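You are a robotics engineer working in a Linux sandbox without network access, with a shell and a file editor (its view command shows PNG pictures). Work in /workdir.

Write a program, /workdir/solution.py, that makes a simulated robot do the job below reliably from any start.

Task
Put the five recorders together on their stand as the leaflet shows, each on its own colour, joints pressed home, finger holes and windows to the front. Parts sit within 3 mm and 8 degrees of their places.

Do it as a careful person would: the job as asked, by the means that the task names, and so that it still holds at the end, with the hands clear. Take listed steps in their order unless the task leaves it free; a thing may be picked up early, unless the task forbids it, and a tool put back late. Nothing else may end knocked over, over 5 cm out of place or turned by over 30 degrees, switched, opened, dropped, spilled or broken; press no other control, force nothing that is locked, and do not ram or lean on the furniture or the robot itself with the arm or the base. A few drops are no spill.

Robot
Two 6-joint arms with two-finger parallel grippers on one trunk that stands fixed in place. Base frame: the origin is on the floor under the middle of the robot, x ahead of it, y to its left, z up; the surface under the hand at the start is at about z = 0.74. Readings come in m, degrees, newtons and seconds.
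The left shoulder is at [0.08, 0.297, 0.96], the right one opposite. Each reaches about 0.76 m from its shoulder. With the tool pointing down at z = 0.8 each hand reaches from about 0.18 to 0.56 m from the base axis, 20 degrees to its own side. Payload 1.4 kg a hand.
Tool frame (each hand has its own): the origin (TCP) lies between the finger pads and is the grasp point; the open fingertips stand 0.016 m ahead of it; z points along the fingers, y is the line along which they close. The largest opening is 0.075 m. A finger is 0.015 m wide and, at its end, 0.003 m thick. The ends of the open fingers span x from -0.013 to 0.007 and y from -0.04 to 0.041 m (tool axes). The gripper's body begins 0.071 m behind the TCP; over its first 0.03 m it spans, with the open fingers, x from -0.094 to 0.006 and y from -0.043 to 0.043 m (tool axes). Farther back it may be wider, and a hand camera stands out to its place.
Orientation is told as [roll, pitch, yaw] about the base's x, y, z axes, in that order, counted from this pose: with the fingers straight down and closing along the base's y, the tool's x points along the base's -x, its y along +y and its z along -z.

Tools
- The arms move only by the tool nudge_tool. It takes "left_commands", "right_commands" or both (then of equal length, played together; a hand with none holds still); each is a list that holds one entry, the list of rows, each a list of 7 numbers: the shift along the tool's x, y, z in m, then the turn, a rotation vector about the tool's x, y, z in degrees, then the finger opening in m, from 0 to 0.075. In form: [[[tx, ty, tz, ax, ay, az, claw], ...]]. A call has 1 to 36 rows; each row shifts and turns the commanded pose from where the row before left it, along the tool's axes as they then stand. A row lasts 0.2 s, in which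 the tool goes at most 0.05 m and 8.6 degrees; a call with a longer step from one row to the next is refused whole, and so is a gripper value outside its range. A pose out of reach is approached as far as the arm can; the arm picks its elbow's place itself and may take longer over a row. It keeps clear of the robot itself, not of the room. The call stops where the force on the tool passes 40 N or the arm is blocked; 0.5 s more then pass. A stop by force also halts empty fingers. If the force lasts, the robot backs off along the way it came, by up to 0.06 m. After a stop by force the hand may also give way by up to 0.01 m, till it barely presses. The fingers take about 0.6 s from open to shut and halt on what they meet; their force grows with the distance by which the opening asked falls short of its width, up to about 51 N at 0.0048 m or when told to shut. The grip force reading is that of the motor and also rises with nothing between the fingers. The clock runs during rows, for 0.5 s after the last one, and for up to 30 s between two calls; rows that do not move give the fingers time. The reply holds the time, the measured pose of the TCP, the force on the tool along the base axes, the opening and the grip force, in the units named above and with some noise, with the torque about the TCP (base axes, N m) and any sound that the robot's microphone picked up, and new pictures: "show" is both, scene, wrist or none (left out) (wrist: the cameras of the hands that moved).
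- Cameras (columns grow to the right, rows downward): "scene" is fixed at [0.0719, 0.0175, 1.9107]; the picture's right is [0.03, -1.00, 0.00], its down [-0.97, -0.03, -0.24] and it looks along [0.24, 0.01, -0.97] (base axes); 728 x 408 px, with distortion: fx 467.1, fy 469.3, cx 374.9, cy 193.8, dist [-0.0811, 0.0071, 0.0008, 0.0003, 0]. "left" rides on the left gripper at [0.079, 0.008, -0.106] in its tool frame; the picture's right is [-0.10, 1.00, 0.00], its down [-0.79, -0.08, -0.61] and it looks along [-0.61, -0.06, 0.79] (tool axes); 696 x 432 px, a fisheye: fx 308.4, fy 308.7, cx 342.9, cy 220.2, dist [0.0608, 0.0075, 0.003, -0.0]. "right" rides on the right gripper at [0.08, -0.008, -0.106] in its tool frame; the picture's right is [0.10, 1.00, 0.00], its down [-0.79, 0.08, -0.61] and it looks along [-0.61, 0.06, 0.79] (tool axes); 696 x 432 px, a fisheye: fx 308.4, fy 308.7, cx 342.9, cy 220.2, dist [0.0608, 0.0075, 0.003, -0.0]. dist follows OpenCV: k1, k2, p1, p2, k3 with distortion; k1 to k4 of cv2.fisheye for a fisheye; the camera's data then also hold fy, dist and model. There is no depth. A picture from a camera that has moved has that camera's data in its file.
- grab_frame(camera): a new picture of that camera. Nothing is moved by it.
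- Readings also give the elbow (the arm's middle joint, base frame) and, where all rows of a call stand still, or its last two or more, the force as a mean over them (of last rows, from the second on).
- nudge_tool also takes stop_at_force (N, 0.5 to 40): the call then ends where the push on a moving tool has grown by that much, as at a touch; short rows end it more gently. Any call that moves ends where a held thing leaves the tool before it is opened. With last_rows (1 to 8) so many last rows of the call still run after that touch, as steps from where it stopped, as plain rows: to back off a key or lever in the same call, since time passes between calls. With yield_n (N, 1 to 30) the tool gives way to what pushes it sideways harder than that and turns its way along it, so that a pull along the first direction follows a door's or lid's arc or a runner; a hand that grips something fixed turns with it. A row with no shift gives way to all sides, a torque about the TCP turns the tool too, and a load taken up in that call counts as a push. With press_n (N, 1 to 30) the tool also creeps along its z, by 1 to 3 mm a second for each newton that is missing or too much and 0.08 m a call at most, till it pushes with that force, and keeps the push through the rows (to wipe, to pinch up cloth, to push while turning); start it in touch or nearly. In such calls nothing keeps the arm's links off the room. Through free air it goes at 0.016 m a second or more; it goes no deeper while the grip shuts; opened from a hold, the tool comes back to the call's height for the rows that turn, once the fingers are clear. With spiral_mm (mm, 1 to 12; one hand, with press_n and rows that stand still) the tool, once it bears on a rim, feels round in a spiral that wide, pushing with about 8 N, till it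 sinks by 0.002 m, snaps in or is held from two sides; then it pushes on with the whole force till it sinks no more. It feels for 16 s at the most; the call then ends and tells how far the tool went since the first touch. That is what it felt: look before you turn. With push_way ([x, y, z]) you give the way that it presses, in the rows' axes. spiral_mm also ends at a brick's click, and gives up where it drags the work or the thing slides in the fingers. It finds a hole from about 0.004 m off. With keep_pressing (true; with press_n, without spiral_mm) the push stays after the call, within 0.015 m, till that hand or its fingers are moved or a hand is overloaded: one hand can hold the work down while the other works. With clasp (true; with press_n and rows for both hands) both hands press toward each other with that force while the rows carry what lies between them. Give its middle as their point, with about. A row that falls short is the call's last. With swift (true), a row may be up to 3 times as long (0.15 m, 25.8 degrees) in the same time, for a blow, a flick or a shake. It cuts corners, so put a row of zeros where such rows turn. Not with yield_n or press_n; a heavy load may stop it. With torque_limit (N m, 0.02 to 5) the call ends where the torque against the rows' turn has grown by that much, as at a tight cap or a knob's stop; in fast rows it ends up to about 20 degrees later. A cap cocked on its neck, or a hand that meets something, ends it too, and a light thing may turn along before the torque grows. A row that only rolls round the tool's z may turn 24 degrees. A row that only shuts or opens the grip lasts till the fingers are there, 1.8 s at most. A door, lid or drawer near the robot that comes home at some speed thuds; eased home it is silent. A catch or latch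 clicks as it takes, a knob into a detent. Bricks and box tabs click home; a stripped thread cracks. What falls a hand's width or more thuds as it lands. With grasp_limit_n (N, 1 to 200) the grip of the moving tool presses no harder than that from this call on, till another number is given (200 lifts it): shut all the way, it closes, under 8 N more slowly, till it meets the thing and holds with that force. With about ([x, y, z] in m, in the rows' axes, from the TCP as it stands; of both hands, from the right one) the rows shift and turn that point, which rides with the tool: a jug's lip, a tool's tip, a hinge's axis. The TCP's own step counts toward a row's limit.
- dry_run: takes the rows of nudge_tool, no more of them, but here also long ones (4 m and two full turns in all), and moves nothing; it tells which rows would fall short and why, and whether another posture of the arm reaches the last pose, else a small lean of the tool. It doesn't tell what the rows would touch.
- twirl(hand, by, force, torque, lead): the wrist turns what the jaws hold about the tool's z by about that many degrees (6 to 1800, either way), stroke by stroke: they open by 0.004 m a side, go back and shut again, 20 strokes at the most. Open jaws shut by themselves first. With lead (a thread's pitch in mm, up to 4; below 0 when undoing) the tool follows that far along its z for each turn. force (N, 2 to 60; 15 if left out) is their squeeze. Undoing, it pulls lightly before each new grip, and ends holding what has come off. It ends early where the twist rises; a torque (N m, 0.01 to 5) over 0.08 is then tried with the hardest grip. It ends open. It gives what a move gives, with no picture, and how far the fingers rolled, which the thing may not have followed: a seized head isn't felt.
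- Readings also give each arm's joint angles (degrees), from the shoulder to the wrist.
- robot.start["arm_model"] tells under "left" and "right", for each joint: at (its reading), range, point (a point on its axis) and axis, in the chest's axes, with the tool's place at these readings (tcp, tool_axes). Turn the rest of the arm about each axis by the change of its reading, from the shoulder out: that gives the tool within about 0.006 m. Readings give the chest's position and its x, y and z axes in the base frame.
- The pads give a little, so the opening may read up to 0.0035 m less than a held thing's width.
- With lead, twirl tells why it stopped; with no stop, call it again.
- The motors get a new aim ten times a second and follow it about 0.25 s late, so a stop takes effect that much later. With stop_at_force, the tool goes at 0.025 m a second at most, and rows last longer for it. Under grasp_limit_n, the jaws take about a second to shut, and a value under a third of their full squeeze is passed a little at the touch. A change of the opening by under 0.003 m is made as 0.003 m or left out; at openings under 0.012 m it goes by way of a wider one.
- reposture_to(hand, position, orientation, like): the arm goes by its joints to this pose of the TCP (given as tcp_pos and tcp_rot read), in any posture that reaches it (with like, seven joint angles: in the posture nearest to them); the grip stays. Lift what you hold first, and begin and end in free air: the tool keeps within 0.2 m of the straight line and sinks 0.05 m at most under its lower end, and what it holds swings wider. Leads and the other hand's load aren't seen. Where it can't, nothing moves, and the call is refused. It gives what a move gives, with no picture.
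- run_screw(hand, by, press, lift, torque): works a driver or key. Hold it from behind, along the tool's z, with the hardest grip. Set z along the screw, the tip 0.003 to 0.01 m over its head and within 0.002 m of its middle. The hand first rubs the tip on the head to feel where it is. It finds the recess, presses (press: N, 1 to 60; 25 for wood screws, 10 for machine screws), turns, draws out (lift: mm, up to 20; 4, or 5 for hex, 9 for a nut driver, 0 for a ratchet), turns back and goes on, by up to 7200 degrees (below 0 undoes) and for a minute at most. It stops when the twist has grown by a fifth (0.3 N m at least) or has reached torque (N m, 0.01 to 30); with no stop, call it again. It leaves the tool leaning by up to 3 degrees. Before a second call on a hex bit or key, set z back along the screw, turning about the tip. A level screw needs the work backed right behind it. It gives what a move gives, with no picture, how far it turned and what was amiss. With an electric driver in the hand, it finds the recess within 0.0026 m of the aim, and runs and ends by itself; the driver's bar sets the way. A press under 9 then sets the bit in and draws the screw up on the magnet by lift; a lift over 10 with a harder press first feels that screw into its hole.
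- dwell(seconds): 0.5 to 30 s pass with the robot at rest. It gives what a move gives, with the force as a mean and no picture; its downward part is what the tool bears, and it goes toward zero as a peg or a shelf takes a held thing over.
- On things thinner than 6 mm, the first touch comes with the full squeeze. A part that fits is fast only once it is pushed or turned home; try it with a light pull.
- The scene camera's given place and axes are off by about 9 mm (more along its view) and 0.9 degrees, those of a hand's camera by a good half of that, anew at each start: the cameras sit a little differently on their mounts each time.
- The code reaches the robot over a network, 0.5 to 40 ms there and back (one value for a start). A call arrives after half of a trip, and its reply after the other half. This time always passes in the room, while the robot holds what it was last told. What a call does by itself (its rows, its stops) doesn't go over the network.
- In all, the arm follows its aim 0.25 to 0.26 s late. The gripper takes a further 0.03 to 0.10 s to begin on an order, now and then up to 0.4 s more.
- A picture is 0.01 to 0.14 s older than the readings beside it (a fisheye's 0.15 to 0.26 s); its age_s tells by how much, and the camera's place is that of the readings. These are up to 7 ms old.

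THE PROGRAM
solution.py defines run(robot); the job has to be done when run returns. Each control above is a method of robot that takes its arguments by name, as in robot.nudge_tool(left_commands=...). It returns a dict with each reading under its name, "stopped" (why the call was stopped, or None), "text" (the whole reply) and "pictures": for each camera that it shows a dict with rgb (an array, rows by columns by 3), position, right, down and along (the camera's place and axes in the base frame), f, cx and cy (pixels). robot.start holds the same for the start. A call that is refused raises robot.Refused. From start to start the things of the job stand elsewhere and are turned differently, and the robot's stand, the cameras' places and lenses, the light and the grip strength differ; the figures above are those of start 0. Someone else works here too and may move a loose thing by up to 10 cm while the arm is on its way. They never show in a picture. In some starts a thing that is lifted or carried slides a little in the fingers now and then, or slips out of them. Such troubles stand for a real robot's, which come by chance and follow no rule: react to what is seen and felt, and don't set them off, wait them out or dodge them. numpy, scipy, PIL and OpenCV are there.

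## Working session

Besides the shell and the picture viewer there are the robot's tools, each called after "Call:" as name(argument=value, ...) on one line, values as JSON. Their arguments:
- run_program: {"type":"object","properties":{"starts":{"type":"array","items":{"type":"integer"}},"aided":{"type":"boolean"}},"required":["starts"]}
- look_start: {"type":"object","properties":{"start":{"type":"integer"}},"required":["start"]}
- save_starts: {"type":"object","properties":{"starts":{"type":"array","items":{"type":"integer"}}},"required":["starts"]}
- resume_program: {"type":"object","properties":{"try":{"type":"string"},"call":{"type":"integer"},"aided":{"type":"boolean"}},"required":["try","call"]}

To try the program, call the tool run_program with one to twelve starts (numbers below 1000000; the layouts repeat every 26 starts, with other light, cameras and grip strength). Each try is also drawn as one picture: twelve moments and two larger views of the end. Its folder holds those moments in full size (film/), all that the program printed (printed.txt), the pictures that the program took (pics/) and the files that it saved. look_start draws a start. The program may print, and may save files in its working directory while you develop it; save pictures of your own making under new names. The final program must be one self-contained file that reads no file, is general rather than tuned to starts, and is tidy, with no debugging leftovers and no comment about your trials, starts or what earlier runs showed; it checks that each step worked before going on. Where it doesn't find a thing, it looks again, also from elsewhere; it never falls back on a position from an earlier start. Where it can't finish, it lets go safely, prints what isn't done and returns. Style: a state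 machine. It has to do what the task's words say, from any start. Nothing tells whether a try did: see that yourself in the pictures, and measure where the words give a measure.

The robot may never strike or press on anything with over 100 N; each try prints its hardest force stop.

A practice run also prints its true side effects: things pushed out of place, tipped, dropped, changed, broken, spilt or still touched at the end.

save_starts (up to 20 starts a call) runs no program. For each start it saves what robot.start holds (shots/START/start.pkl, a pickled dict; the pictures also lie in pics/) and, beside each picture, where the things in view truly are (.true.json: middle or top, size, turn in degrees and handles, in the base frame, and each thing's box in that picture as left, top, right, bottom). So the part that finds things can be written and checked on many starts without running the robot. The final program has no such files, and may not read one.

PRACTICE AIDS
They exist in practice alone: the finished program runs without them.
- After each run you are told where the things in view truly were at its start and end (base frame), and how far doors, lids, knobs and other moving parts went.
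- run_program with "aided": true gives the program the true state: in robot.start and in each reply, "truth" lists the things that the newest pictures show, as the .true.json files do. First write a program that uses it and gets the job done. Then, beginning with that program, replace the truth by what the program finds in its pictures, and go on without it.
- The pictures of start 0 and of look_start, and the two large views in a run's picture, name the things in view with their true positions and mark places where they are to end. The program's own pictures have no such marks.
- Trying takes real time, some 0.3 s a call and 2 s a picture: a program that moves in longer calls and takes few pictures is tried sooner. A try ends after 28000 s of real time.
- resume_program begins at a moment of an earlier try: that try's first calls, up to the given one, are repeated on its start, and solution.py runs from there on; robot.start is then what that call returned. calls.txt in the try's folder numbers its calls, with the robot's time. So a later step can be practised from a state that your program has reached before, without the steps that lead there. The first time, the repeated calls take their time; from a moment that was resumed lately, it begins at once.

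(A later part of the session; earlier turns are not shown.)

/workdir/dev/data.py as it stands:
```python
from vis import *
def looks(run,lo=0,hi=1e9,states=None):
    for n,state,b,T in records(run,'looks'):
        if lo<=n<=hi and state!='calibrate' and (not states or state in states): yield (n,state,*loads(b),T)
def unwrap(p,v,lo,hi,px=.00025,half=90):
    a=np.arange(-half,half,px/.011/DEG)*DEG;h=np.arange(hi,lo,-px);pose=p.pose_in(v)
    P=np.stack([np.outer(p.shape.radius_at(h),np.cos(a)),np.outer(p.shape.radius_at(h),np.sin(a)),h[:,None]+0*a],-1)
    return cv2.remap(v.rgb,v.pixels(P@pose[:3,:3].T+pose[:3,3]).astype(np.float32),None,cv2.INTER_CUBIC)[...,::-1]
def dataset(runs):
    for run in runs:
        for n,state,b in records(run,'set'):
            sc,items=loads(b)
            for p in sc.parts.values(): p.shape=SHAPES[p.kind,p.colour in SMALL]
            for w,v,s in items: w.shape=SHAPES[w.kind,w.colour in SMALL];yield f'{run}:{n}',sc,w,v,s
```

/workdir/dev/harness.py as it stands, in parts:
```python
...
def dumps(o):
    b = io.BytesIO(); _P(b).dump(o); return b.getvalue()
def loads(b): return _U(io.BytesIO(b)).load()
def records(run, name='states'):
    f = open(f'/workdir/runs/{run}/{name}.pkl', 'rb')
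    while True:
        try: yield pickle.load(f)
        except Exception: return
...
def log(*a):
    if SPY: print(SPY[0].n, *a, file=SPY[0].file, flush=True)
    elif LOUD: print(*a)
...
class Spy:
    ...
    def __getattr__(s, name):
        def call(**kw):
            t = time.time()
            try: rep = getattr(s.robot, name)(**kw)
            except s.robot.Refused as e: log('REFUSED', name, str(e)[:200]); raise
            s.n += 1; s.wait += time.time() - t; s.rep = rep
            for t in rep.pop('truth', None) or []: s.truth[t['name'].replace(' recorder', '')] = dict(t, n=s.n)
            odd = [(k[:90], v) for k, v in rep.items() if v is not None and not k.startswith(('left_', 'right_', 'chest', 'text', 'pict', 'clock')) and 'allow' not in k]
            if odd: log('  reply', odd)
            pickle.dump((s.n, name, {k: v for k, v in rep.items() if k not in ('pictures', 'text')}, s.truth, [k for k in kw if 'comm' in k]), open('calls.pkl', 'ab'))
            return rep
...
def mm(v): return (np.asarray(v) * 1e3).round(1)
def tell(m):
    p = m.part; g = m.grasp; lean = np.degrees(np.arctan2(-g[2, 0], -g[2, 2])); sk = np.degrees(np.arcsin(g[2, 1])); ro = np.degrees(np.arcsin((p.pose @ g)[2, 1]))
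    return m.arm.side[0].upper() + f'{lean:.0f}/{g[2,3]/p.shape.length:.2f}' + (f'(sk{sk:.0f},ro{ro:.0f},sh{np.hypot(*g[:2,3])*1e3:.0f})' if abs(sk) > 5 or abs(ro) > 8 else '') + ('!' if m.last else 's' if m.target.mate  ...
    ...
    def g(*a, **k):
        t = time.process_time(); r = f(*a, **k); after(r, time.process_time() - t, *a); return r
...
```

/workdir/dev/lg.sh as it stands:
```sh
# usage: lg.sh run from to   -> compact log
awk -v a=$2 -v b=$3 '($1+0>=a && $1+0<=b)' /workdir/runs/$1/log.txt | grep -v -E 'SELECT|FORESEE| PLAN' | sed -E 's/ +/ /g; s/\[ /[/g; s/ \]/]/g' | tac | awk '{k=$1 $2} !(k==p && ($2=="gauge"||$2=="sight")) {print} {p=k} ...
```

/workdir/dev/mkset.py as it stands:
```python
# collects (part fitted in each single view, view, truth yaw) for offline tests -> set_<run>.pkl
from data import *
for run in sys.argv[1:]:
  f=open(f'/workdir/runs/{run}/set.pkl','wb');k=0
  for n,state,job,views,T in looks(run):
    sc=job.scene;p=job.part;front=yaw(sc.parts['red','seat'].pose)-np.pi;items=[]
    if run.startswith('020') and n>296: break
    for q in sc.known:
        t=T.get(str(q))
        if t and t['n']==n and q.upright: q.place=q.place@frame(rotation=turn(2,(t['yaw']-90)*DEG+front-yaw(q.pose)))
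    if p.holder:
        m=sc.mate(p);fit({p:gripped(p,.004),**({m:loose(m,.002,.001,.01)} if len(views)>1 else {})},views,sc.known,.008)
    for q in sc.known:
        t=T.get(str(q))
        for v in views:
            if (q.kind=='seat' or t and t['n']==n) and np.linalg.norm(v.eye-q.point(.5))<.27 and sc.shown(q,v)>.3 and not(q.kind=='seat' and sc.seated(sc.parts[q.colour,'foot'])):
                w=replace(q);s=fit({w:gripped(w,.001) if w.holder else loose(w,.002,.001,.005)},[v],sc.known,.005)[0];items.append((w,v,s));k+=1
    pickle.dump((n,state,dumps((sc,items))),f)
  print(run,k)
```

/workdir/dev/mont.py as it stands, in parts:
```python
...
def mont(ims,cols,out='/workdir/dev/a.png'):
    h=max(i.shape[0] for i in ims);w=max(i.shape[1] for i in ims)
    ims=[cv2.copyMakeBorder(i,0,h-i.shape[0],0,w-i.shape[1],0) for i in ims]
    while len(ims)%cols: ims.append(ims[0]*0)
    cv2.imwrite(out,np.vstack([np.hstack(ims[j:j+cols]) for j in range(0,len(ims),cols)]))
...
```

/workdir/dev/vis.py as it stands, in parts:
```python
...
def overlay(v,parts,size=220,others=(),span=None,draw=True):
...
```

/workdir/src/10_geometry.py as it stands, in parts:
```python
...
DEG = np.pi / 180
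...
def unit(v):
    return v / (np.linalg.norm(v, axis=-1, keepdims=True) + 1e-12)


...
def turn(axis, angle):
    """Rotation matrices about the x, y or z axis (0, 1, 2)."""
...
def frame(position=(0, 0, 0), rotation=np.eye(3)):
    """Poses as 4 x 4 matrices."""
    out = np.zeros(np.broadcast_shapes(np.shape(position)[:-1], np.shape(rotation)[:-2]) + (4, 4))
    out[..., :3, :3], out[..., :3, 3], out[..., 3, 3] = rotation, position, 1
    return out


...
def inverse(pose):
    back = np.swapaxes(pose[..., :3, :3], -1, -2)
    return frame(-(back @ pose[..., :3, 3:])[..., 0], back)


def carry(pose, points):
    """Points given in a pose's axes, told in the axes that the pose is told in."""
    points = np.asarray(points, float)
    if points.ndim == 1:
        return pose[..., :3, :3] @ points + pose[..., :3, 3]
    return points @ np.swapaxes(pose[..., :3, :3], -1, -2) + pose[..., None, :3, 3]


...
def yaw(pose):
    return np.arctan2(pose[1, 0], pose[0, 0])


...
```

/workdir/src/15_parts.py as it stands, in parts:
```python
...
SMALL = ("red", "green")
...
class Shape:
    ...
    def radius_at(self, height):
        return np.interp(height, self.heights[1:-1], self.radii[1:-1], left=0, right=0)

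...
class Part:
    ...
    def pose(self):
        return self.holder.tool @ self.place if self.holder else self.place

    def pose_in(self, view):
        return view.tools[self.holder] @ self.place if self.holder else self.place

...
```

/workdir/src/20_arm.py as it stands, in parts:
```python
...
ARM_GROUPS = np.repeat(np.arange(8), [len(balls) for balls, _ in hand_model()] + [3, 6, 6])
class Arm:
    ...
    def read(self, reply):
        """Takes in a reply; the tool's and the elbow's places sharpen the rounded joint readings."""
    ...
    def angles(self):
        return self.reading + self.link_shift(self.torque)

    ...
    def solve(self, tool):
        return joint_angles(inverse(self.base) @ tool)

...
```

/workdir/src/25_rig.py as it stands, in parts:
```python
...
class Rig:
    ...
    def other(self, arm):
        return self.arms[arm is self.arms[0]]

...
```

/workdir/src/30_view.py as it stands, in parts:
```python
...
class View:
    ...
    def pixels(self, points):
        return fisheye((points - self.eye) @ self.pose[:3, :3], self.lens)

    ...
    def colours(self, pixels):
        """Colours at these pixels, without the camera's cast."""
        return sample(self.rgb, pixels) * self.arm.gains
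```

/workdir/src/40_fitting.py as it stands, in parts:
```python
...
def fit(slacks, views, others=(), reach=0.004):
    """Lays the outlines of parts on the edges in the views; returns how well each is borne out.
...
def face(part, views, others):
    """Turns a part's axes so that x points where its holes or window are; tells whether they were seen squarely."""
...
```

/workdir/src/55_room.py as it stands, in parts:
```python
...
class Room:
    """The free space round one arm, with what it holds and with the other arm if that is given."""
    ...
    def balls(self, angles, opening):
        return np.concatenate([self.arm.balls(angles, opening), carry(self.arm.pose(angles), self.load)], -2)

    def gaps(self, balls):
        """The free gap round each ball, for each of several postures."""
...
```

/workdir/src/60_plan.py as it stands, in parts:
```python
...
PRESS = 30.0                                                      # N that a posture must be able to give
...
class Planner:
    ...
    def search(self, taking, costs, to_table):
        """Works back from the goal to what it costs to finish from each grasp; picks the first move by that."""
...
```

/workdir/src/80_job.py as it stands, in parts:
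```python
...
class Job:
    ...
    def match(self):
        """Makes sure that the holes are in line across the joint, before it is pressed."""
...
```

```bash
cd /workdir/dev && sh lg.sh 027_start3 704 720; cat > s1.py <<'E'
from data import *
np.set_printoptions(precision=1)
for run in sys.argv[1:]:
    S=list(records(run));C={r[0]:r for r in records(run,'calls')}
    for (n,name,b),(n2,name2,b2) in zip(S,S[1:]):
        if name=='grasp' and name2=='recover':
            j=loads(b);j2=loads(b2);m=j.move;p=j.part;a=j2.move.arm
            tool=p.pose@frame(rotation=turn(2,yaw(inverse(p.pose)@m.source.pose)))@m.grasp
            print(run[4:],n,p,tell(m),'err(tool)',mm((inverse(tool)@a.tool)[:3,3]),'dq',(a.angles-a.solve(tool))/DEG,'lead',(a.aim-a.reading)/DEG,'F',C[n2][2][a.side+'_force'],'q',(a.angles/DEG).round())
E
python s1.py 027_start1 027_start2 027_start3 027_start6 | sed -E 's/ +/ /g'
```

```text
704 reply [('stops so far', '1, the hardest at 40 N')]
705 reply [('stops so far', '1, the hardest at 40 N')]
705 sight head 0.50 d[-3.2 1.9 1.6] r0.2
705 face head seen +4 ->5.0 [ y2 t1]
705 face body seen -1 ->1.3 [ y2 t0]
705 face foot seen -3 ->-2.9 [ y2 t0]
705 plan L-90/0.55l c4.0 1.8s
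705 APPROACH brown head [[542 235 755] y176 t89] [[451 0 896] y1 t0]
706 reply [('stops so far', '1, the hardest at 40 N')]
707 reply [('stops so far', '1, the hardest at 40 N')]
707 sight head 0.60 d[-0.9 1.3 -0.1] r0.6
707 face head kept -0 ->176.7 [ y176 t89]
707 GRASP brown head [[542 235 755] y176 t89] [[451 0 896] y1 t0]
708 reply [('stops so far', '1, the hardest at 40 N')]
709 reply [('stops so far', '1, the hardest at 40 N')]
710 reply [('stops so far', '1, the hardest at 40 N')]
710 PRINT grasp (brown head): the hand doesn't get there
710 RECOVER brown head [[541 236 755] y84 t90] [[451 0 896] y1 t0]
710 RELEASE brown head [[541 236 755] y84 t90] [[451 0 896] y1 t0]
711 reply [('stops so far', '1, the hardest at 40 N')]
712 reply [('stops so far', '1, the hardest at 40 N')]
712 CHECK brown head [[541 236 755] y84 t90] [[451 0 896] y1 t0]
713 reply [('stops so far', '1, the hardest at 40 N')]
713 sight head 0.56 d[0.7 0.7 1.1] r2.2
713 face head kept -0 ->174.6 [ y84 t90]
713 plan L-65/0.56t c4.4 1.1s
713 APPROACH brown head [[541 236 755] y84 t90] [[451 0 896] y1 t0]
714 reply [('stops so far', '1, the hardest at 40 N')]
715 reply [('stops so far', '1, the hardest at 40 N')]
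715 sight head 0.49 d[-1.4 -1.8 -0.1] r0.8
715 face head kept -0 ->175.0 [ y84 t90]
715 GRASP brown head [[541 235 755] y84 t90] [[451 0 896] y1 t0]
716 reply [('stops so far', '1, the hardest at 40 N')]
717 reply [('stops so far', '1, the hardest at 40 N')]
718 reply [('stops so far', '1, the hardest at 40 N')]
718 PRINT grasp (brown head): the hand doesn't get there
718 RECOVER brown head [[538 236 755] y84 t90] [[451 0 896] y1 t0]
718 RELEASE brown head [[538 236 755] y84 t90] [[451 0 896] y1 t0]
719 reply [('stops so far', '1, the hardest at 40 N')]
720 reply [('stops so far', '1, the hardest at 40 N')]
720 CHECK brown head [[529 236 755] y-95 t90] [[451 0 896] y1 t0]
start1 374 red head R55/0.75t c3.2 err(tool) [-2.6 -7.5 -2.1] dq [-0.4 -0.6 0.6 1.8 -0.2 -0.3] lead [ 0.9 1.6 -1.7 -3.3 1.1 1.2] F [-5.0, -7.5, 10.9] q [ 15. 32. 147. -6. -35. 109.]
start1 619 blue head R35/0.55! c1.0 err(tool) [ 1.2 0.6 -16.4] dq [ 2. -1.5 -2.1 5.2 -0.5 2. ] lead [-0.1 0. 0. 0.4 0.1 0.1] F [0.8, 0.0, 0.1] q [ 44. 10. 134. 38. 34. 93.]
start2 706 blue head L70/0.27! c0.0 err(tool) [-9.8 -4.8 2.5] dq [ 0. 0.7 -1.7 -1.2 -0.3 1.1] lead [ 0.3 -2.4 2.7 2.7 1.1 -1.9] F [5.8, -6.6, 0.9] q [-52. 35. 81. 3. -47. -22.]
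start3 158 brown foot L30/0.85! c0.0 err(tool) [7.4 0.2 2.5] dq [ 0.3 0.6 0.2 -0.1 -0.7 -0. ] lead [-1. -2.3 -1.2 -1.4 2.3 1. ] F [2.0, -0.2, -1.9] q [-32. 50. 74. 47. 28. 66.]
start3 166 brown foot L50/0.85! c0.3 err(tool) [ 7. -3.3 -1.1] dq [ 0.4 -0.1 0.9 -0.1 -0.8 -0.3] lead [-1. 1.5 -1.9 0.6 2.5 1.4] F [-3.0, 1.8, 0.7] q [-26. 53. 73. 50. 50. 82.]
start3 199 blue foot L35/0.85! c0.0 err(tool) [-13.6 -12.9 -6.8] dq [ 0.1 -2.7 -0.8 0.1 -2.2 -1.1] lead [-0.6 3.7 1.8 0.7 3.9 2.2] F [2.6, 0.1, 5.9] q [ -5. -2. 153. 25. -37. -87.]
start3 411 brown body L45/0.52! c0.0 err(tool) [ 3.5 -2.9 8.1] dq [ 0.2 1.9 -1.3 0.1 0.1 -0.7] lead [-0.9 -2.2 2. -0.8 -0. -0.6] F [3.2, -2.8, 0.1] q [-46. 35. 86. 33. -36. -49.]
start3 635 cream head L35/0.55! c1.0 err(tool) [17.7 -1.8 13. ] dq [ 0.1 2.1 0.2 0. 1.2 -0. ] lead [-0.9 -2.6 -0.1 -0.8 -0.7 0.8] F [0.1, 3.9, -3.5] q [-69. 53. 76. 18. 0. -2.]
start3 650 cream head L50/0.27! c1.2 err(tool) [19.9 -3.7 5.2] dq [ 0.2 1.6 0.9 -0.6 0.8 -0.2] lead [-1. -2.1 -0.9 0.2 -0.4 -0.8] F [-1.2, 2.0, -2.3] q [-65. 52. 95. -12. 20. 16.]
start3 707 brown head L-90/0.55l c4.0 err(tool) [-2.7 10. 1.8] dq [ 0.3 -0.9 2.2 -0.1 -0.1 0.4] lead [-1.1 3.8 -2.1 -3.5 3. 0.7] F [-8.5, 1.8, 4.8] q [ -3. 59. 71. 52. 0. -89.]
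start3 715 brown head L-65/0.56t c4.4 err(tool) [-3.3 11. 2.8] dq [ 0.2 -0.6 1.6 0.8 -0.2 0.2] lead [-1.2 3.3 -1.7 -4.4 3.1 -1.3] F [-7.0, 3.1, 6.7] q [-12. 59. 69. 57. -25. -98.]
start3 725 brown head L-90/0.38l c4.4 err(tool) [-1.9 7.5 1.1] dq [ 0.3 -0.7 1.7 -0.3 -0.2 0.2] lead [-1.2 3.4 -1.8 -0.2 3.1 -1.2] F [-7.6, 1.9, 3.8] q [ 0. 53. 81. 45. -1. -84.]
start3 733 brown head L-60/0.28l c4.8 err(tool) [-0.3 9.3 0.2] dq [-0. -0.6 1.2 0.8 0.1 0.2] lead [-0.9 3.1 -1.4 -4.2 0.2 -1.2] F [-3.0, 0.0, 4.5] q [-10. 54. 80. 48. -30. -95.]
start3 741 brown head L-110/0.37l c4.3 err(tool) [-4. 7.1 -0.5] dq [ 0.7 -1. 2.4 -0.9 0. 0. ] lead [-1.7 3.7 -2.5 0.7 2.5 -1.1] F [-8.1, 0.1, 3.8] q [ 8. 58. 79. 48. 20. -79.]
start3 749 brown head L-65/0.56t c5.5 err(tool) [-0.3 8.7 0.8] dq [-0.2 -0.3 0.9 0.9 -0.4 0.3] lead [ 0.1 3.1 -1.1 -4.2 3.2 -1.2] F [-3.4, -1.2, 9.5] q [-12. 55. 77. 54. -25. -99.]
start6 46 green head L135/0.23(sk-15,ro12,sh7)l c8.2 err(tool) [-9.8 -0.2 -0.2] dq [-0.2 0. -0.8 -0.7 0.5 -0.1] lead [0.7 1.2 1.4 1.9 0.5 1.1] F [4.3, -0.5, 2.9] q [ 5. 85. 27. 17. 9. 23.]
start6 346 red body R45/0.80! c0.2 err(tool) [-5.7 -3.5 2.6] dq [ 0.3 0.4 -0.7 -1. -0.4 0.8] lead [-1.1 -3. 1. 3.3 1.9 -2.5] F [5.7, -1.8, -1.9] q [-24. 25. 110. 20. -39. -52.]
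start6 354 red body R55/0.52! c0.4 err(tool) [-4.7 -3.9 5.2] dq [ 0.3 1. -0.8 -1.7 0.5 1.4] lead [-1.1 -3.5 1.3 4.2 -0.4 -3.1] F [5.0, -0.7, -3.1] q [-24. 25. 131. -23. -32. -26.]
```

```bash
cd /workdir/dev && sed -i "s/grep -v -E 'SELECT|FORESEE| PLAN'/grep -v -E 'SELECT|FORESEE| PLAN|reply ..?.stops so far'/" lg.sh && sed -i "s/'pict', 'clock'))/'pict', 'clock', 'stops so'))/" harness.py && grep -h "PRINT.*stopped in\|PRINT.*out of reach" ../runs/027_*/log.txt | cut -c1-420; sh lg.sh 027_start3 128 146
```

```text
621 PRINT grasp (blue head): right hand out of reach, approached as far as the arm can: row 4 (row 4: the arm would meet the robot's body; short by 0.004 m and 0.0 degrees)
686 PRINT press (blue head): stopped in row 4 (right hand): the arm was blocked; the commanded pose is now the measured one
687 PRINT release (blue head): out of reach
137 PRINT align (brown foot): stopped in row 3 (right hand): the force on the tool passed its limit at 40 N (the readings are from after the stop); the commanded pose is now the measured one
278 PRINT transport (green head): stopped in row 14 (left hand): the held thing left the tool; the commanded pose is now the measured one
382 PRINT align (red body): right hand out of reach, approached as far as the arm can: row 1 (row 1: the arm is stretched; short by 0.018 m and 3.0 degrees)
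129 width 25.2
129 LIFT brown foot [[337 -392 773] y113 t0] 
131 gauge foot 0.52 d[0.1 0.3 1.1] r1.0
131 face foot guess -3 ->133.2 [ y113 t0]
131 TRANSPORT brown foot [[337 -392 793] y113 t0] 
133 ALIGN brown foot [[449 0 856] y-22 t2] 
135 gauge foot 0.48 d[-0.9 0.2 -0.1] r1.5 seat 0.44 d[0.4 0.3 0.4] r0.4
135 face foot guess -17 ->-32.4 [ y-22 t2]
136 reply [('stopped', 'stopped in row 3 (right hand): the force on the tool passed its limit at 40 N (the readings are from after the stop)
137 PRINT align (brown foot): stopped in row 3 (right hand): the force on the tool passed its limit at 40 N (the readings are from after the
137 RECOVER brown foot [[446 -3 841] y-22 t2] 
138 plan R30/0.85s c1.0 0.1s
138 TRANSPORT brown foot [[444 -4 857] y-22 t2] 
140 ALIGN brown foot [[449 -1 857] y-130 t0] 
142 gauge foot 0.49 d[-0.5 1.1 0.6] r0.9 seat 0.41 d[-0.9 -0.6 0.2] r0.3
142 face foot guess +3 ->-136.4 [ y-130 t0]
146 trim [-0.5 0.1] h 5.2
```

```bash
cd /workdir/dev && cat > s2.py <<'E'
from data import *
np.set_printoptions(precision=1)
run,lo,hi=sys.argv[1],int(sys.argv[2]),int(sys.argv[3])
for n,name,r,T,k in records(run,'calls'):
    if lo<=n<=hi: print(n,name[:5],[x[0] for x in k],*[f"{s[0]}: p{mm(r[s+'_tcp_pos']).round()} F{r[s+'_force']} q{np.array(r[s+'_joint angles'])[[0,1,3,4,5,6]]}" for s in sys.argv[4:]])
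for n,name,b in records(run):
    if lo<=n<=hi and name not in('select','plan'):
        j=loads(b);out=[]
        for a in j.rig.arms:
            room=Room(j.scene,a,j.rig.other(a),without=[j.part],wariness=0);g=room.gaps(room.balls(a.angles[None],a.width))[0];i=g.argmin();out.append(f'{a.side} gap {g[i]*1e3:.0f} grp {ARM_GROUPS[i]}')
        print(n,name,tell(j.move),*out)
E
python s2.py 027_start3 133 138 left right | sed -E 's/ +/ /g'; ls ../runs/027_start3/pics | sed -n '1,3p'; grep -n "^13[3-7]" ../runs/027_start3/calls.txt | cut -c1-200
```

```text
133 nudge ['r'] l: p[ 256. 563. 1065.] F[0.6, -0.8, -3.7] q[-57. -7.5 96.1 57.9 76.9 -22.5] r: p[451. 4. 882.] F[-10.2, -5.0, -3.1] q[ 32.9 49.6 56.2 67.2 61.2 -77.8]
134 nudge ['l'] l: p[372. 51. 830.] F[-1.3, 1.3, 5.1] q[ 38.5 30.8 158. -71.5 104.4 101.5] r: p[451. 4. 882.] F[-9.2, -4.8, -2.1] q[ 32.9 49.6 56.2 67.2 61.2 -77.8]
135 nudge ['l', 'r'] l: p[372. 51. 830.] F[-1.3, 1.7, 6.1] q[ 38.5 30.8 158. -71.5 104.4 101.5] r: p[451. 4. 882.] F[-10.4, -4.2, -1.5] q[ 32.9 49.6 56.2 67.2 61.2 -77.8]
136 nudge ['r'] l: p[373. 52. 830.] F[0.2, -0.3, 0.0] q[ 38.5 30.7 158. -71.4 104.5 101.4] r: p[448. 2. 868.] F[-0.9, -1.3, -1.5] q[ 32.8 49. 60.6 63.5 60.7 -78.2]
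137 repos [] l: p[373. 52. 830.] F[-0.6, 0.5, 0.4] q[ 38.5 30.7 158. -71.4 104.6 101.4] r: p[448. 3. 868.] F[0.5, 0.4, -0.3] q[ 32.8 49.1 60.6 63.5 60.7 -78.2]
138 nudge ['r'] l: p[373. 52. 830.] F[-0.4, 0.3, 0.5] q[ 38.5 30.7 158. -71.4 104.6 101.4] r: p[446. 1. 885.] F[-0.2, -0.9, -3.7] q[ 32.8 48.4 57.8 67.3 60.7 -78.2]
133 align R30/0.85! c0.0 left gap 35 grp 0 right gap 35 grp 0
137 recover R30/0.85! c0.0 left gap 35 grp 0 right gap 35 grp 0
138 transport R30/0.85s c1.0 left gap 35 grp 0 right gap 35 grp 0
000_left.json
000_left.png
000_right.json
133:133 332.8 s nudge_tool
134:134 338.3 s nudge_tool
135:135 339.1 s nudge_tool
136:136 340.3 s nudge_tool
137:137 341.1 s reposture_to
```

```bash
cd /workdir/dev && sh lg.sh 027_start2 660 706 | grep -v "face foot\|face body"
```

```text
660 trim [0.2 0.2] h 2.7
661 gauge head 0.53 d[0.8 -0.5 1.] r2.1 body 0.54 d[0. -0.2 0.] r0.0
661 face head seen -5 ->-4.2 [ y-1 t1]
665 trim [-0.5 0.] h 10.8
666 gauge head 0.53 d[0.1 0.2 -1.] r0.4 body 0.55 d[-0.3 0.4 -0.2] r0.0
666 face head seen -2 ->-5.7 [ y-1 t1]
673 trim [0.5 -0.] h 8.5
674 gauge head 0.49 d[-0.3 -0.1 0.5] r0.2 body 0.56 d[0.1 -0.1 0.] r0.2
674 face head seen -0 ->-2.2 [ y3 t1]
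674 INSERT blue head [[500 -74 1045] y3 t1] [[500 -74 896] y0 t0]
676 gauge head 0.54 d[-0.2 0.2 0.1] r0.2 body 0.58 d[1.3 -0.7 -0.1] r0.5
676 face head seen -5 ->-6.9 [ y3 t2]
676 PRESS blue head [[502 -73 1032] y3 t2] [[500 -74 896] y0 t0]
678 push [0.2 -0.5 -6.] drift [1.9 2.6 8.8] [[503 -73 1027] y9 t2] [[503 -74 896] y1 t2]
679 push [-0.1 -1. -10.] drift [2.4 2.3 6.8] [[504 -74 1026] y9 t2] [[503 -74 896] y1 t2]
680 push [-0.6 -1.5 -14.] drift [3.7 2.3 6.6] [[504 -73 1026] y9 t2] [[504 -74 896] y1 t2]
681 push [-1.4 -1.9 -18.] drift [3.9 2.2 5.5] [[505 -73 1025] y9 t2] [[504 -74 896] y1 t2]
682 push [-2.2 -2.4 -22.] drift [5. 2.2 5.4] [[505 -73 1025] y9 t2] [[505 -74 896] y1 t2]
683 push [-3.1 -2.8 -26.] drift [4.1 2.1 3.3] [[505 -73 1024] y9 t2] [[504 -74 896] y0 t2]
684 push [-4. -3.2 -30.] drift [4.7 2. -0.6] [[505 -73 1024] y9 t2] [[504 -74 896] y0 t2]
685 reply [('stopped', 'stopped in row 4 (right hand): the arm was blocked; the commanded pose is now the measured one'), ('stops so far', 1
686 PRINT press (blue head): stopped in row 4 (right hand): the arm was blocked; the commanded pose is now the measured one
686 RECOVER blue head [[505 -73 1024] y9 t2] [[504 -74 896] y0 t2]
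686 RELEASE blue head [[505 -73 1024] y9 t2] [[504 -74 896] y0 t2]
687 PRINT release (blue head): out of reach
687 RECOVER blue head [[499 -74 1024] y9 t1] [[500 -74 896] y0 t0]
687 plan R60/0.27! c0.3 0.2s
687 APPROACH blue head [[499 -74 1024] y9 t1] [[500 -74 896] y0 t0]
687 route 2 1.8s
689 sight head 0.64 d[-4. 1.2 0.2] r0.8
689 face head kept -0 ->-1.0 [ y9 t1]
689 GRASP blue head [[498 -74 1024] y9 t1] [[500 -74 896] y0 t0]
691 width 25.8
691 PRESS blue head [[499 -74 1024] y9 t1] [[500 -74 896] y0 t0]
692 push [0.9 -0.2 -6.] drift [-2.6 1.7 5.6] [[501 -73 1024] y9 t1] [[501 -74 896] y0 t1]
693 push [1.4 -0.6 -10.] drift [-1.9 1.6 5.4] [[501 -73 1024] y9 t1] [[501 -74 896] y0 t1]
694 push [1.8 -0.9 -14.] drift [-0.5 0.7 5.] [[502 -74 1024] y9 t1] [[502 -74 896] y0 t1]
695 push [1.9 -1. -18.] drift [-0.3 0.4 3.4] [[503 -74 1023] y9 t1] [[502 -74 896] y0 t1]
696 reply [('heard', 'snap'), ('stops so far', 1)]
696 push [1.9 -1.1 -22.] drift [-0. 0.7 0.9] [[503 -74 1019] y9 t0] [[502 -74 896] y0 t1]
697 push [0. 0. 0.] drift [-0. 1.4 2.1] [[503 -74 1019] y9 t0] [[502 -74 896] y0 t1]
697 RELEASE blue head [[503 -74 1019] y9 t0] [[502 -74 896] y0 t1]
699 CHECK blue head [[499 -74 1019] y9 t1] [[500 -74 896] y0 t0]
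700 sight head 0.65 d[0.2 -0.1 1.1] r0.7
700 face head kept +0 ->-0.7 [ y9 t1]
700 INSPECT blue head [[499 -74 1019] y9 t1] [[500 -74 896] y0 t0]
703 sight head 0.60 d[-0.3 0.2 -0.8] r0.2
703 face head seen +10 ->8.7 [ y9 t1]
703 plan L70/0.27! c0.0 0.2s
703 APPROACH blue head [[499 -74 1019] y9 t1] [[500 -74 896] y0 t0]
706 sight head 0.68 d[-0.4 0.3 0.7] r0.2
706 face head seen -1 ->8.1 [ y9 t1]
706 GRASP blue head [[499 -74 1019] y9 t1] [[500 -74 896] y0 t0]
```

```bash
cd /workdir/dev && cat > s3.py <<'E'
import re,sys,glob
for f in sorted(sum([glob.glob(f'/workdir/runs/{r}_start*/log.txt') for r in sys.argv[1:]],[])):
    out=[];cur=None
    for l in open(f):
        m=re.search(r' plan (\S+)',l)
        if m: plan=m[1]
        m=re.search(r'(\d+) PRESS (\w+) (\w+)',l)
        if m: cur=[m[2][:2]+m[3][0],0,'-',0,0]
        if cur:
            m=re.search(r'push \[([^]]*)\] drift \[([^]]*)\]',l)
            if m:
                F=list(map(float,m[1].split()));d=list(map(float,m[2].split()));cur[1]=max(cur[1],-F[2]);cur[3]=max(cur[3],(d[0]**2+d[1]**2)**.5);cur[4]=max([cur[4]]+[int(x) for x in re.findall(r' t(\d+)\]',l)])
            if "'snap" in l: cur[2]=''
            if 'RELEASE' in l: out.append('%s %.0fN%s d%.0f t%d'%tuple(cur));cur=None
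    print(f.split('/')[-2][4:],' | '.join(out))
E
python s3.py 027; python r5.py 027
```

```text
start0 reb 14N d3 t0 | crb 22N d2 t0 | brb 22N d2 t0 | blb 18N d1 t0 | grb 14N d2 t0 | reh 22N d4 t1 | crh 22N d4 t1 | brh 18N d2 t1 | blh 22N d2 t1 | grh 18N d3 t1
start1 reb 14N d2 t0 | crb 22N d3 t1 | brb 22N d2 t1 | blb 22N d2 t0 | grb 26N d2 t0 | reh 22N d2 t1 | crh 18N d2 t1 | brh 22N d2 t1 | blh 18N d2 t1 | grh 18N d3 t1
start2 reb 22N d4 t0 | crb 22N d3 t1 | brb 26N d2 t0 | blb 22N d1 t1 | grb 26N d3 t0 | reh 22N d2 t1 | crh 18N d2 t0 | brh 22N d3 t1 | blh 30N- d5 t2 | blh 22N d3 t1 | grh 18N d2 t1
start3 reb 22N d4 t0 | crb 18N d3 t1 | brb 26N d2 t0 | blb 26N d2 t1 | grb 26N d2 t0 | reh 18N d2 t1 | crh 22N d3 t1
start6 
start9 reb 18N d1 t0 | crb 22N d2 t0 | brb 22N d2 t0 | blb 26N d1 t0 | grb 22N d2 t0 | reh 18N d2 t1 | crh 22N d4 t1 | brh 22N d2 t1 | blh 18N d4 t1 | grh 22N d2 t1
027_start0 red384 L30/0.38! k+2 | cre425 L30/0.55! k+1 | bro466 L40/0.55! s+2 | blu506 L45/0.55! s+2 | gre564 L60/0.72! s+2
027_start1 red408 L30/0.38! k+12 | cre483 L35/0.55! s-9 | bro539 L45/0.72! s+0 | blu649 L50/0.55! s+1 | gre701 R65/0.72! k-2
027_start2 red504 L30/0.38! k-8 | cre560 L40/0.55! s-6 | bro631 R45/0.38! k-2 | blu674 R-50/0.39! s-5 | gre754 R65/0.29! k-2
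027_start3 red605 R65/0.27! k+2 | cre690 R50/0.38! k-1
027_start6 
027_start9 red398 L30/0.38! k+8 | cre445 L30/0.55! k+5 | bro495 L45/0.72! s+3 | blu564 L50/0.72! k+5 | gre605 R60/0.72! k+5
```

```bash
cd /workdir/dev && cat > s4.py <<'E'
import re,sys,glob
w=lambda a:(a+180)%360-180
for f in sorted(sum([glob.glob(f'/workdir/runs/{r}_start*/log.txt') for r in sys.argv[1:]],[])):
    h=[];st=''
    for l in open(f):
        m=re.search(r' plan (\S+)',l)
        if m: plan=m[1]
        m=re.match(r'(\d+) ([A-Z_]+) (\w+) (\w+)',l)
        if m:
            st=m[2]
            if st=='APPROACH': h=[]
            y=re.findall(r' y(-?\d+) t',l)
            if st=='GRASP' and y: y0=int(y[0])
            if st=='LIFT' and y: h.append(f'(roll{w(int(y[0])-y0):+d})')
            if st=='PRESS' and m[4]=='head' and len(y)>1: h.append(f'rel{int(y[0])-int(y[1]):+d}')
            if st=='RELEASE' and m[4]=='head' and h and h[-1].startswith('rel'): print(f.split('/')[-2][9:],m[1],m[3][:3],plan,*h,f'>{int(y[0])-int(y[1]):+d}')
        m=re.search(r'face head (\w+) \S+ ->(\S+) .* y(-?\d+) t',l)
        if m: h.append(f'{st[:2].lower()}{"*" if m[1]=="seen" else ""}{w(float(m[2])-int(m[3])):+.0f}')
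E
python s4.py 027; (python mkset.py 027_start0 027_start1 027_start3 & python mkset.py 027_start2 027_start9; wait) | tr '\n' ' '
cat > s5.py <<'E'
from data import *
ims=[]
for run,ns in [('1',(408,483)),('2',(504,560,674)),('9',(398,445,564))]:
  for n,state,job,views,T in looks('027_start'+run,min(ns),max(ns),['align']):
    if n in ns:
        for v in views:
            im=overlay(v,[job.part],330,draw=False);cv2.putText(im,f'{run}:{n}',(2,12),0,.45,(0,255,0));ims.append(im)
mont(ims,8)
E
python s5.py
```

```text
0 393 red L30/0.38! ap*+2 (roll+0) li+2 al+1 al+2 al+2 in+2 rel-3 >-3
0 434 cre L30/0.55! ap*+3 (roll+0) li+3 al+2 al+1 in+1 rel-3 >-2
0 474 bro L40/0.55! ap+2 (roll+0) li+2 al*+2 al*+2 in*+2 rel-2 >-2
0 515 blu L45/0.55! ap*-0 (roll+0) li*+1 al*+0 al*+2 in*+0 rel+0 >+0
0 572 gre L60/0.72! ap*+2 (roll+0) li*-2 al*+1 al*+2 in*+3 rel-1 >-1
1 417 red L30/0.38! ap+11 (roll-1) li+11 al+11 al+12 in+11 rel-12 >-13
1 491 cre L35/0.55! ap*+0 (roll+0) li*-7 al*-9 al*-5 al*-9 al*-9 al*-9 in*-9 rel+7 >+7
1 548 bro L45/0.72! ap*-0 (roll+0) li*+1 al*+1 al*+0 al*+0 in*-0 rel-2 >-2
1 657 blu L50/0.55! ap*+0 (roll+0) li*+0 al*+0 al*+1 al*+1 in*+0 rel-1 >-1
1 710 gre R65/0.72! ap-1 (roll+0) li-1 al-1 al-2 in-2 rel+1 >+0
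2 513 red L30/0.38! ap*-0 (roll-2) li*-8 al-8 al-9 al-8 in-8 rel+6 >+5
2 568 cre L40/0.55! ap*-3 (roll+0) li*-3 al*-5 al*-6 in*-6 rel+3 >+4
2 640 bro R45/0.38! ap-2 (roll+0) li-2 al-2 al-2 al-2 in-2 rel-1 >+0
2 686 blu R-50/0.39! ap-1 (roll-32) li+27 al+4 al*-0 al*-3 al*-5 al*-5 in*-10 rel+3 >+9
2 697 blu R60/0.27! ap-10 rel+9 >+9
2 762 gre R65/0.29! ap-1 (roll+6) li+8 al-2 al-2 in-2 rel+0 >+0
3 613 red R65/0.27! ap*-1 (roll-1) li-1 al+1 al+2 in+3 rel+1 >-1
3 699 cre R50/0.38! ap+1 (roll+0) li+0 al+0 al-1 al-1 in-1 rel+0 >+0
9 406 red L30/0.38! ap*+0 (roll+0) li*+8 al*+7 al+8 in+8 rel-5 >-6
9 454 cre L30/0.55! ap+1 (roll+0) li+5 al+6 al+5 in+4 rel-5 >-5
9 504 bro L45/0.72! ap+6 (roll+0) li*+1 al*+2 al*+3 in*+2 rel-1 >+0
9 572 blu L50/0.72! ap*+1 (roll+0) li*+2 al*+5 al*+6 al+5 in*+6 rel-5 >-5
9 615 gre R60/0.72! ap+5 (roll+0) li+5 al+5 al+5 in+5 rel-4 >-4
027_start2 861 027_start9 625 027_start0 683 027_start1 754 027_start3 810 
```

View /workdir/dev/a.png

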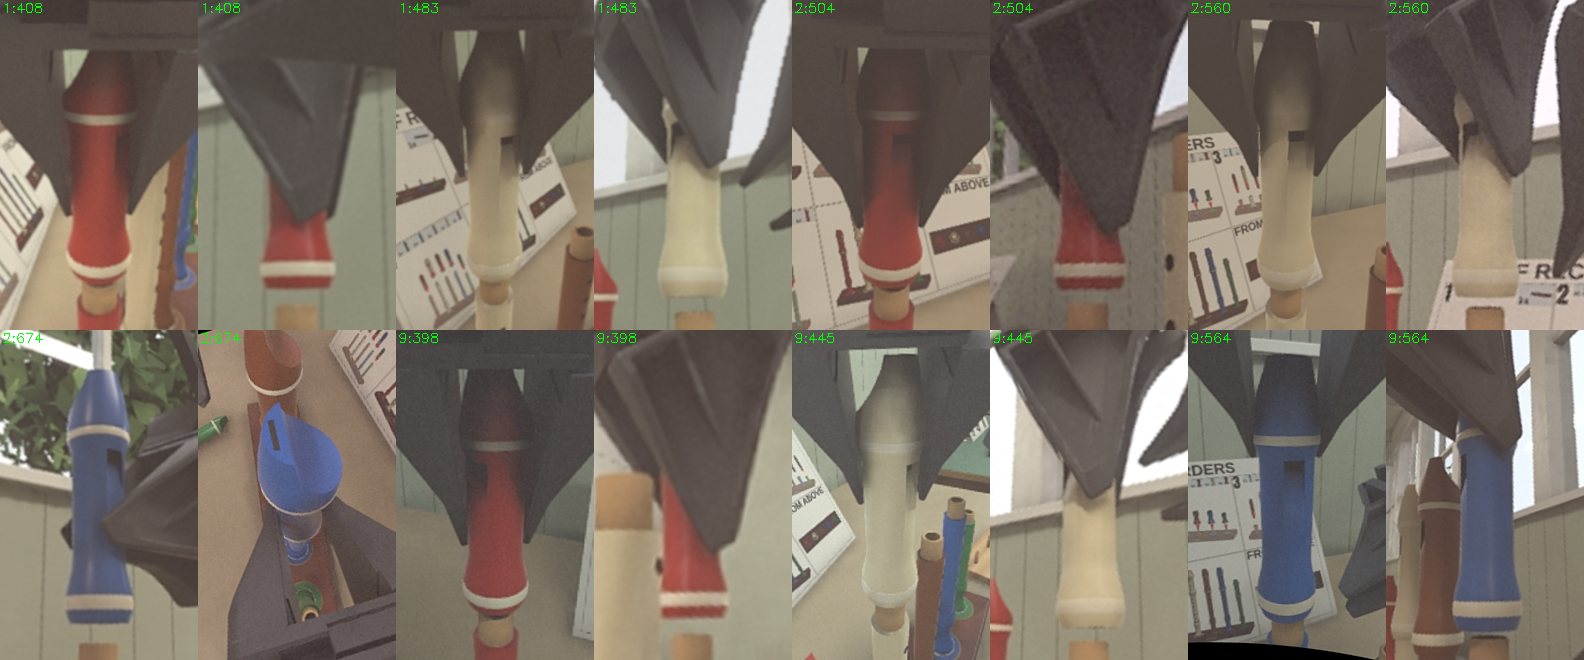

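```bash
cd /workdir/dev && cat > s6.py <<'E'
from data import *
D=[]
for tag,sc,w,v,s in dataset(['027_start0','027_start1','027_start2','027_start3','027_start9','025_start5']):
    if w.kind!='head' or s<.38 or not w.upright: continue
    o=[x for x in sc.known if str(x)!=str(w)];way=carry(inverse(w.pose_in(v)),v.eye)-w.shape.length*.63*Z;az=np.degrees(np.arctan2(way[1],way[0]))
    if abs(az)>65: continue
    D.append((tag,sc,w,v,az,np.degrees(np.arcsin(unit(way)[2]))))
open('heads.pkl','wb').write(dumps(D));print(len(D))
E
python s6.py; cat > s7.py <<'E'
from data import *
from scipy.ndimage import gaussian_filter1d as gf
D=loads(open('heads.pkl','rb').read());R=defaultdict(list)
for tag,sc,w,v,az,el in D:
    o=[x for x in sc.known if str(x)!=str(w)]
    t=replace(w,faced=True,doubt=0.);sq=face(t,[v],o);e=yaw(inverse(w.place)@t.place)/DEG
    if not sq: continue
    tw=replace(w);fit({tw:(tw.place,[.001]*3+[.004]*2+[1e-4])},[v],o,.002);pose=tw.pose_in(v);h,_,tall,wide=w.shape.marks[0];A=np.arange(-45,45.1,.5)
    row=lambda z:(v.colours(v.pixels(carry(pose,w.shape.radius_at(z)*turn(2,A*DEG)[...,0]+z*Z)))-v.black*v.arm.gains).max(-1)
    ref=np.maximum(row(h+tall+.0012),3);d=(ref-np.mean([row(h+k*tall) for k in(-.5,0,.4)],0))/ref;g=gf(d,3,order=1)
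    L=A[(g*(abs(A+20)<9)).argmax()];Rr=A[(-g*(abs(A-20)<9)).argmax()];sg=np.sign(az)
    R[w.colour in SMALL,w.holder is v.arm,int(round(abs(az)/15)*15)].append((e*sg,(Rr if sg>0 else -L),(L if sg>0 else -Rr)))
for k,v in sorted(R.items()): v=np.array(v);print(k,len(v),*[f'{n} {np.median(x):+.1f}~{np.percentile(abs(x-np.median(x)),90):.1f}' for n,x in zip(('now','near','far'),v.T)])
E
python s7.py
```

```text
415
(False, False, 0) 31 now +0.7~1.2 near +22.0~1.5 far -20.5~1.5
(False, False, 15) 32 now -0.6~1.7 near +21.5~1.5 far -22.0~2.0
(False, False, 30) 46 now +0.7~2.3 near +21.5~1.5 far -21.0~3.2
(False, False, 45) 15 now +1.1~2.8 near +20.5~2.0 far -23.5~5.0
(False, False, 60) 3 now +2.4~1.6 near +21.5~0.5 far -28.5~10.8
(False, True, 0) 8 now -0.0~1.1 near +22.0~0.6 far -21.5~0.5
(False, True, 15) 17 now -1.1~0.8 near +21.0~1.2 far -23.0~2.2
(False, True, 30) 11 now +7.5~6.1 near +21.0~1.0 far -13.5~4.5
(True, False, 0) 11 now +0.9~3.5 near +21.5~1.5 far -21.0~1.5
(True, False, 15) 22 now +0.3~2.9 near +21.5~1.5 far -21.0~2.9
(True, False, 30) 10 now -1.2~1.4 near +21.5~1.0 far -21.0~2.2
(True, True, 0) 1 now -1.3~0.0 near +20.5~0.0 far -23.5~0.0
(True, True, 15) 6 now +0.4~4.8 near +21.5~2.2 far -23.2~5.5
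(True, True, 30) 2 now +5.3~0.2 near +21.0~0.0 far -15.2~1.2
```

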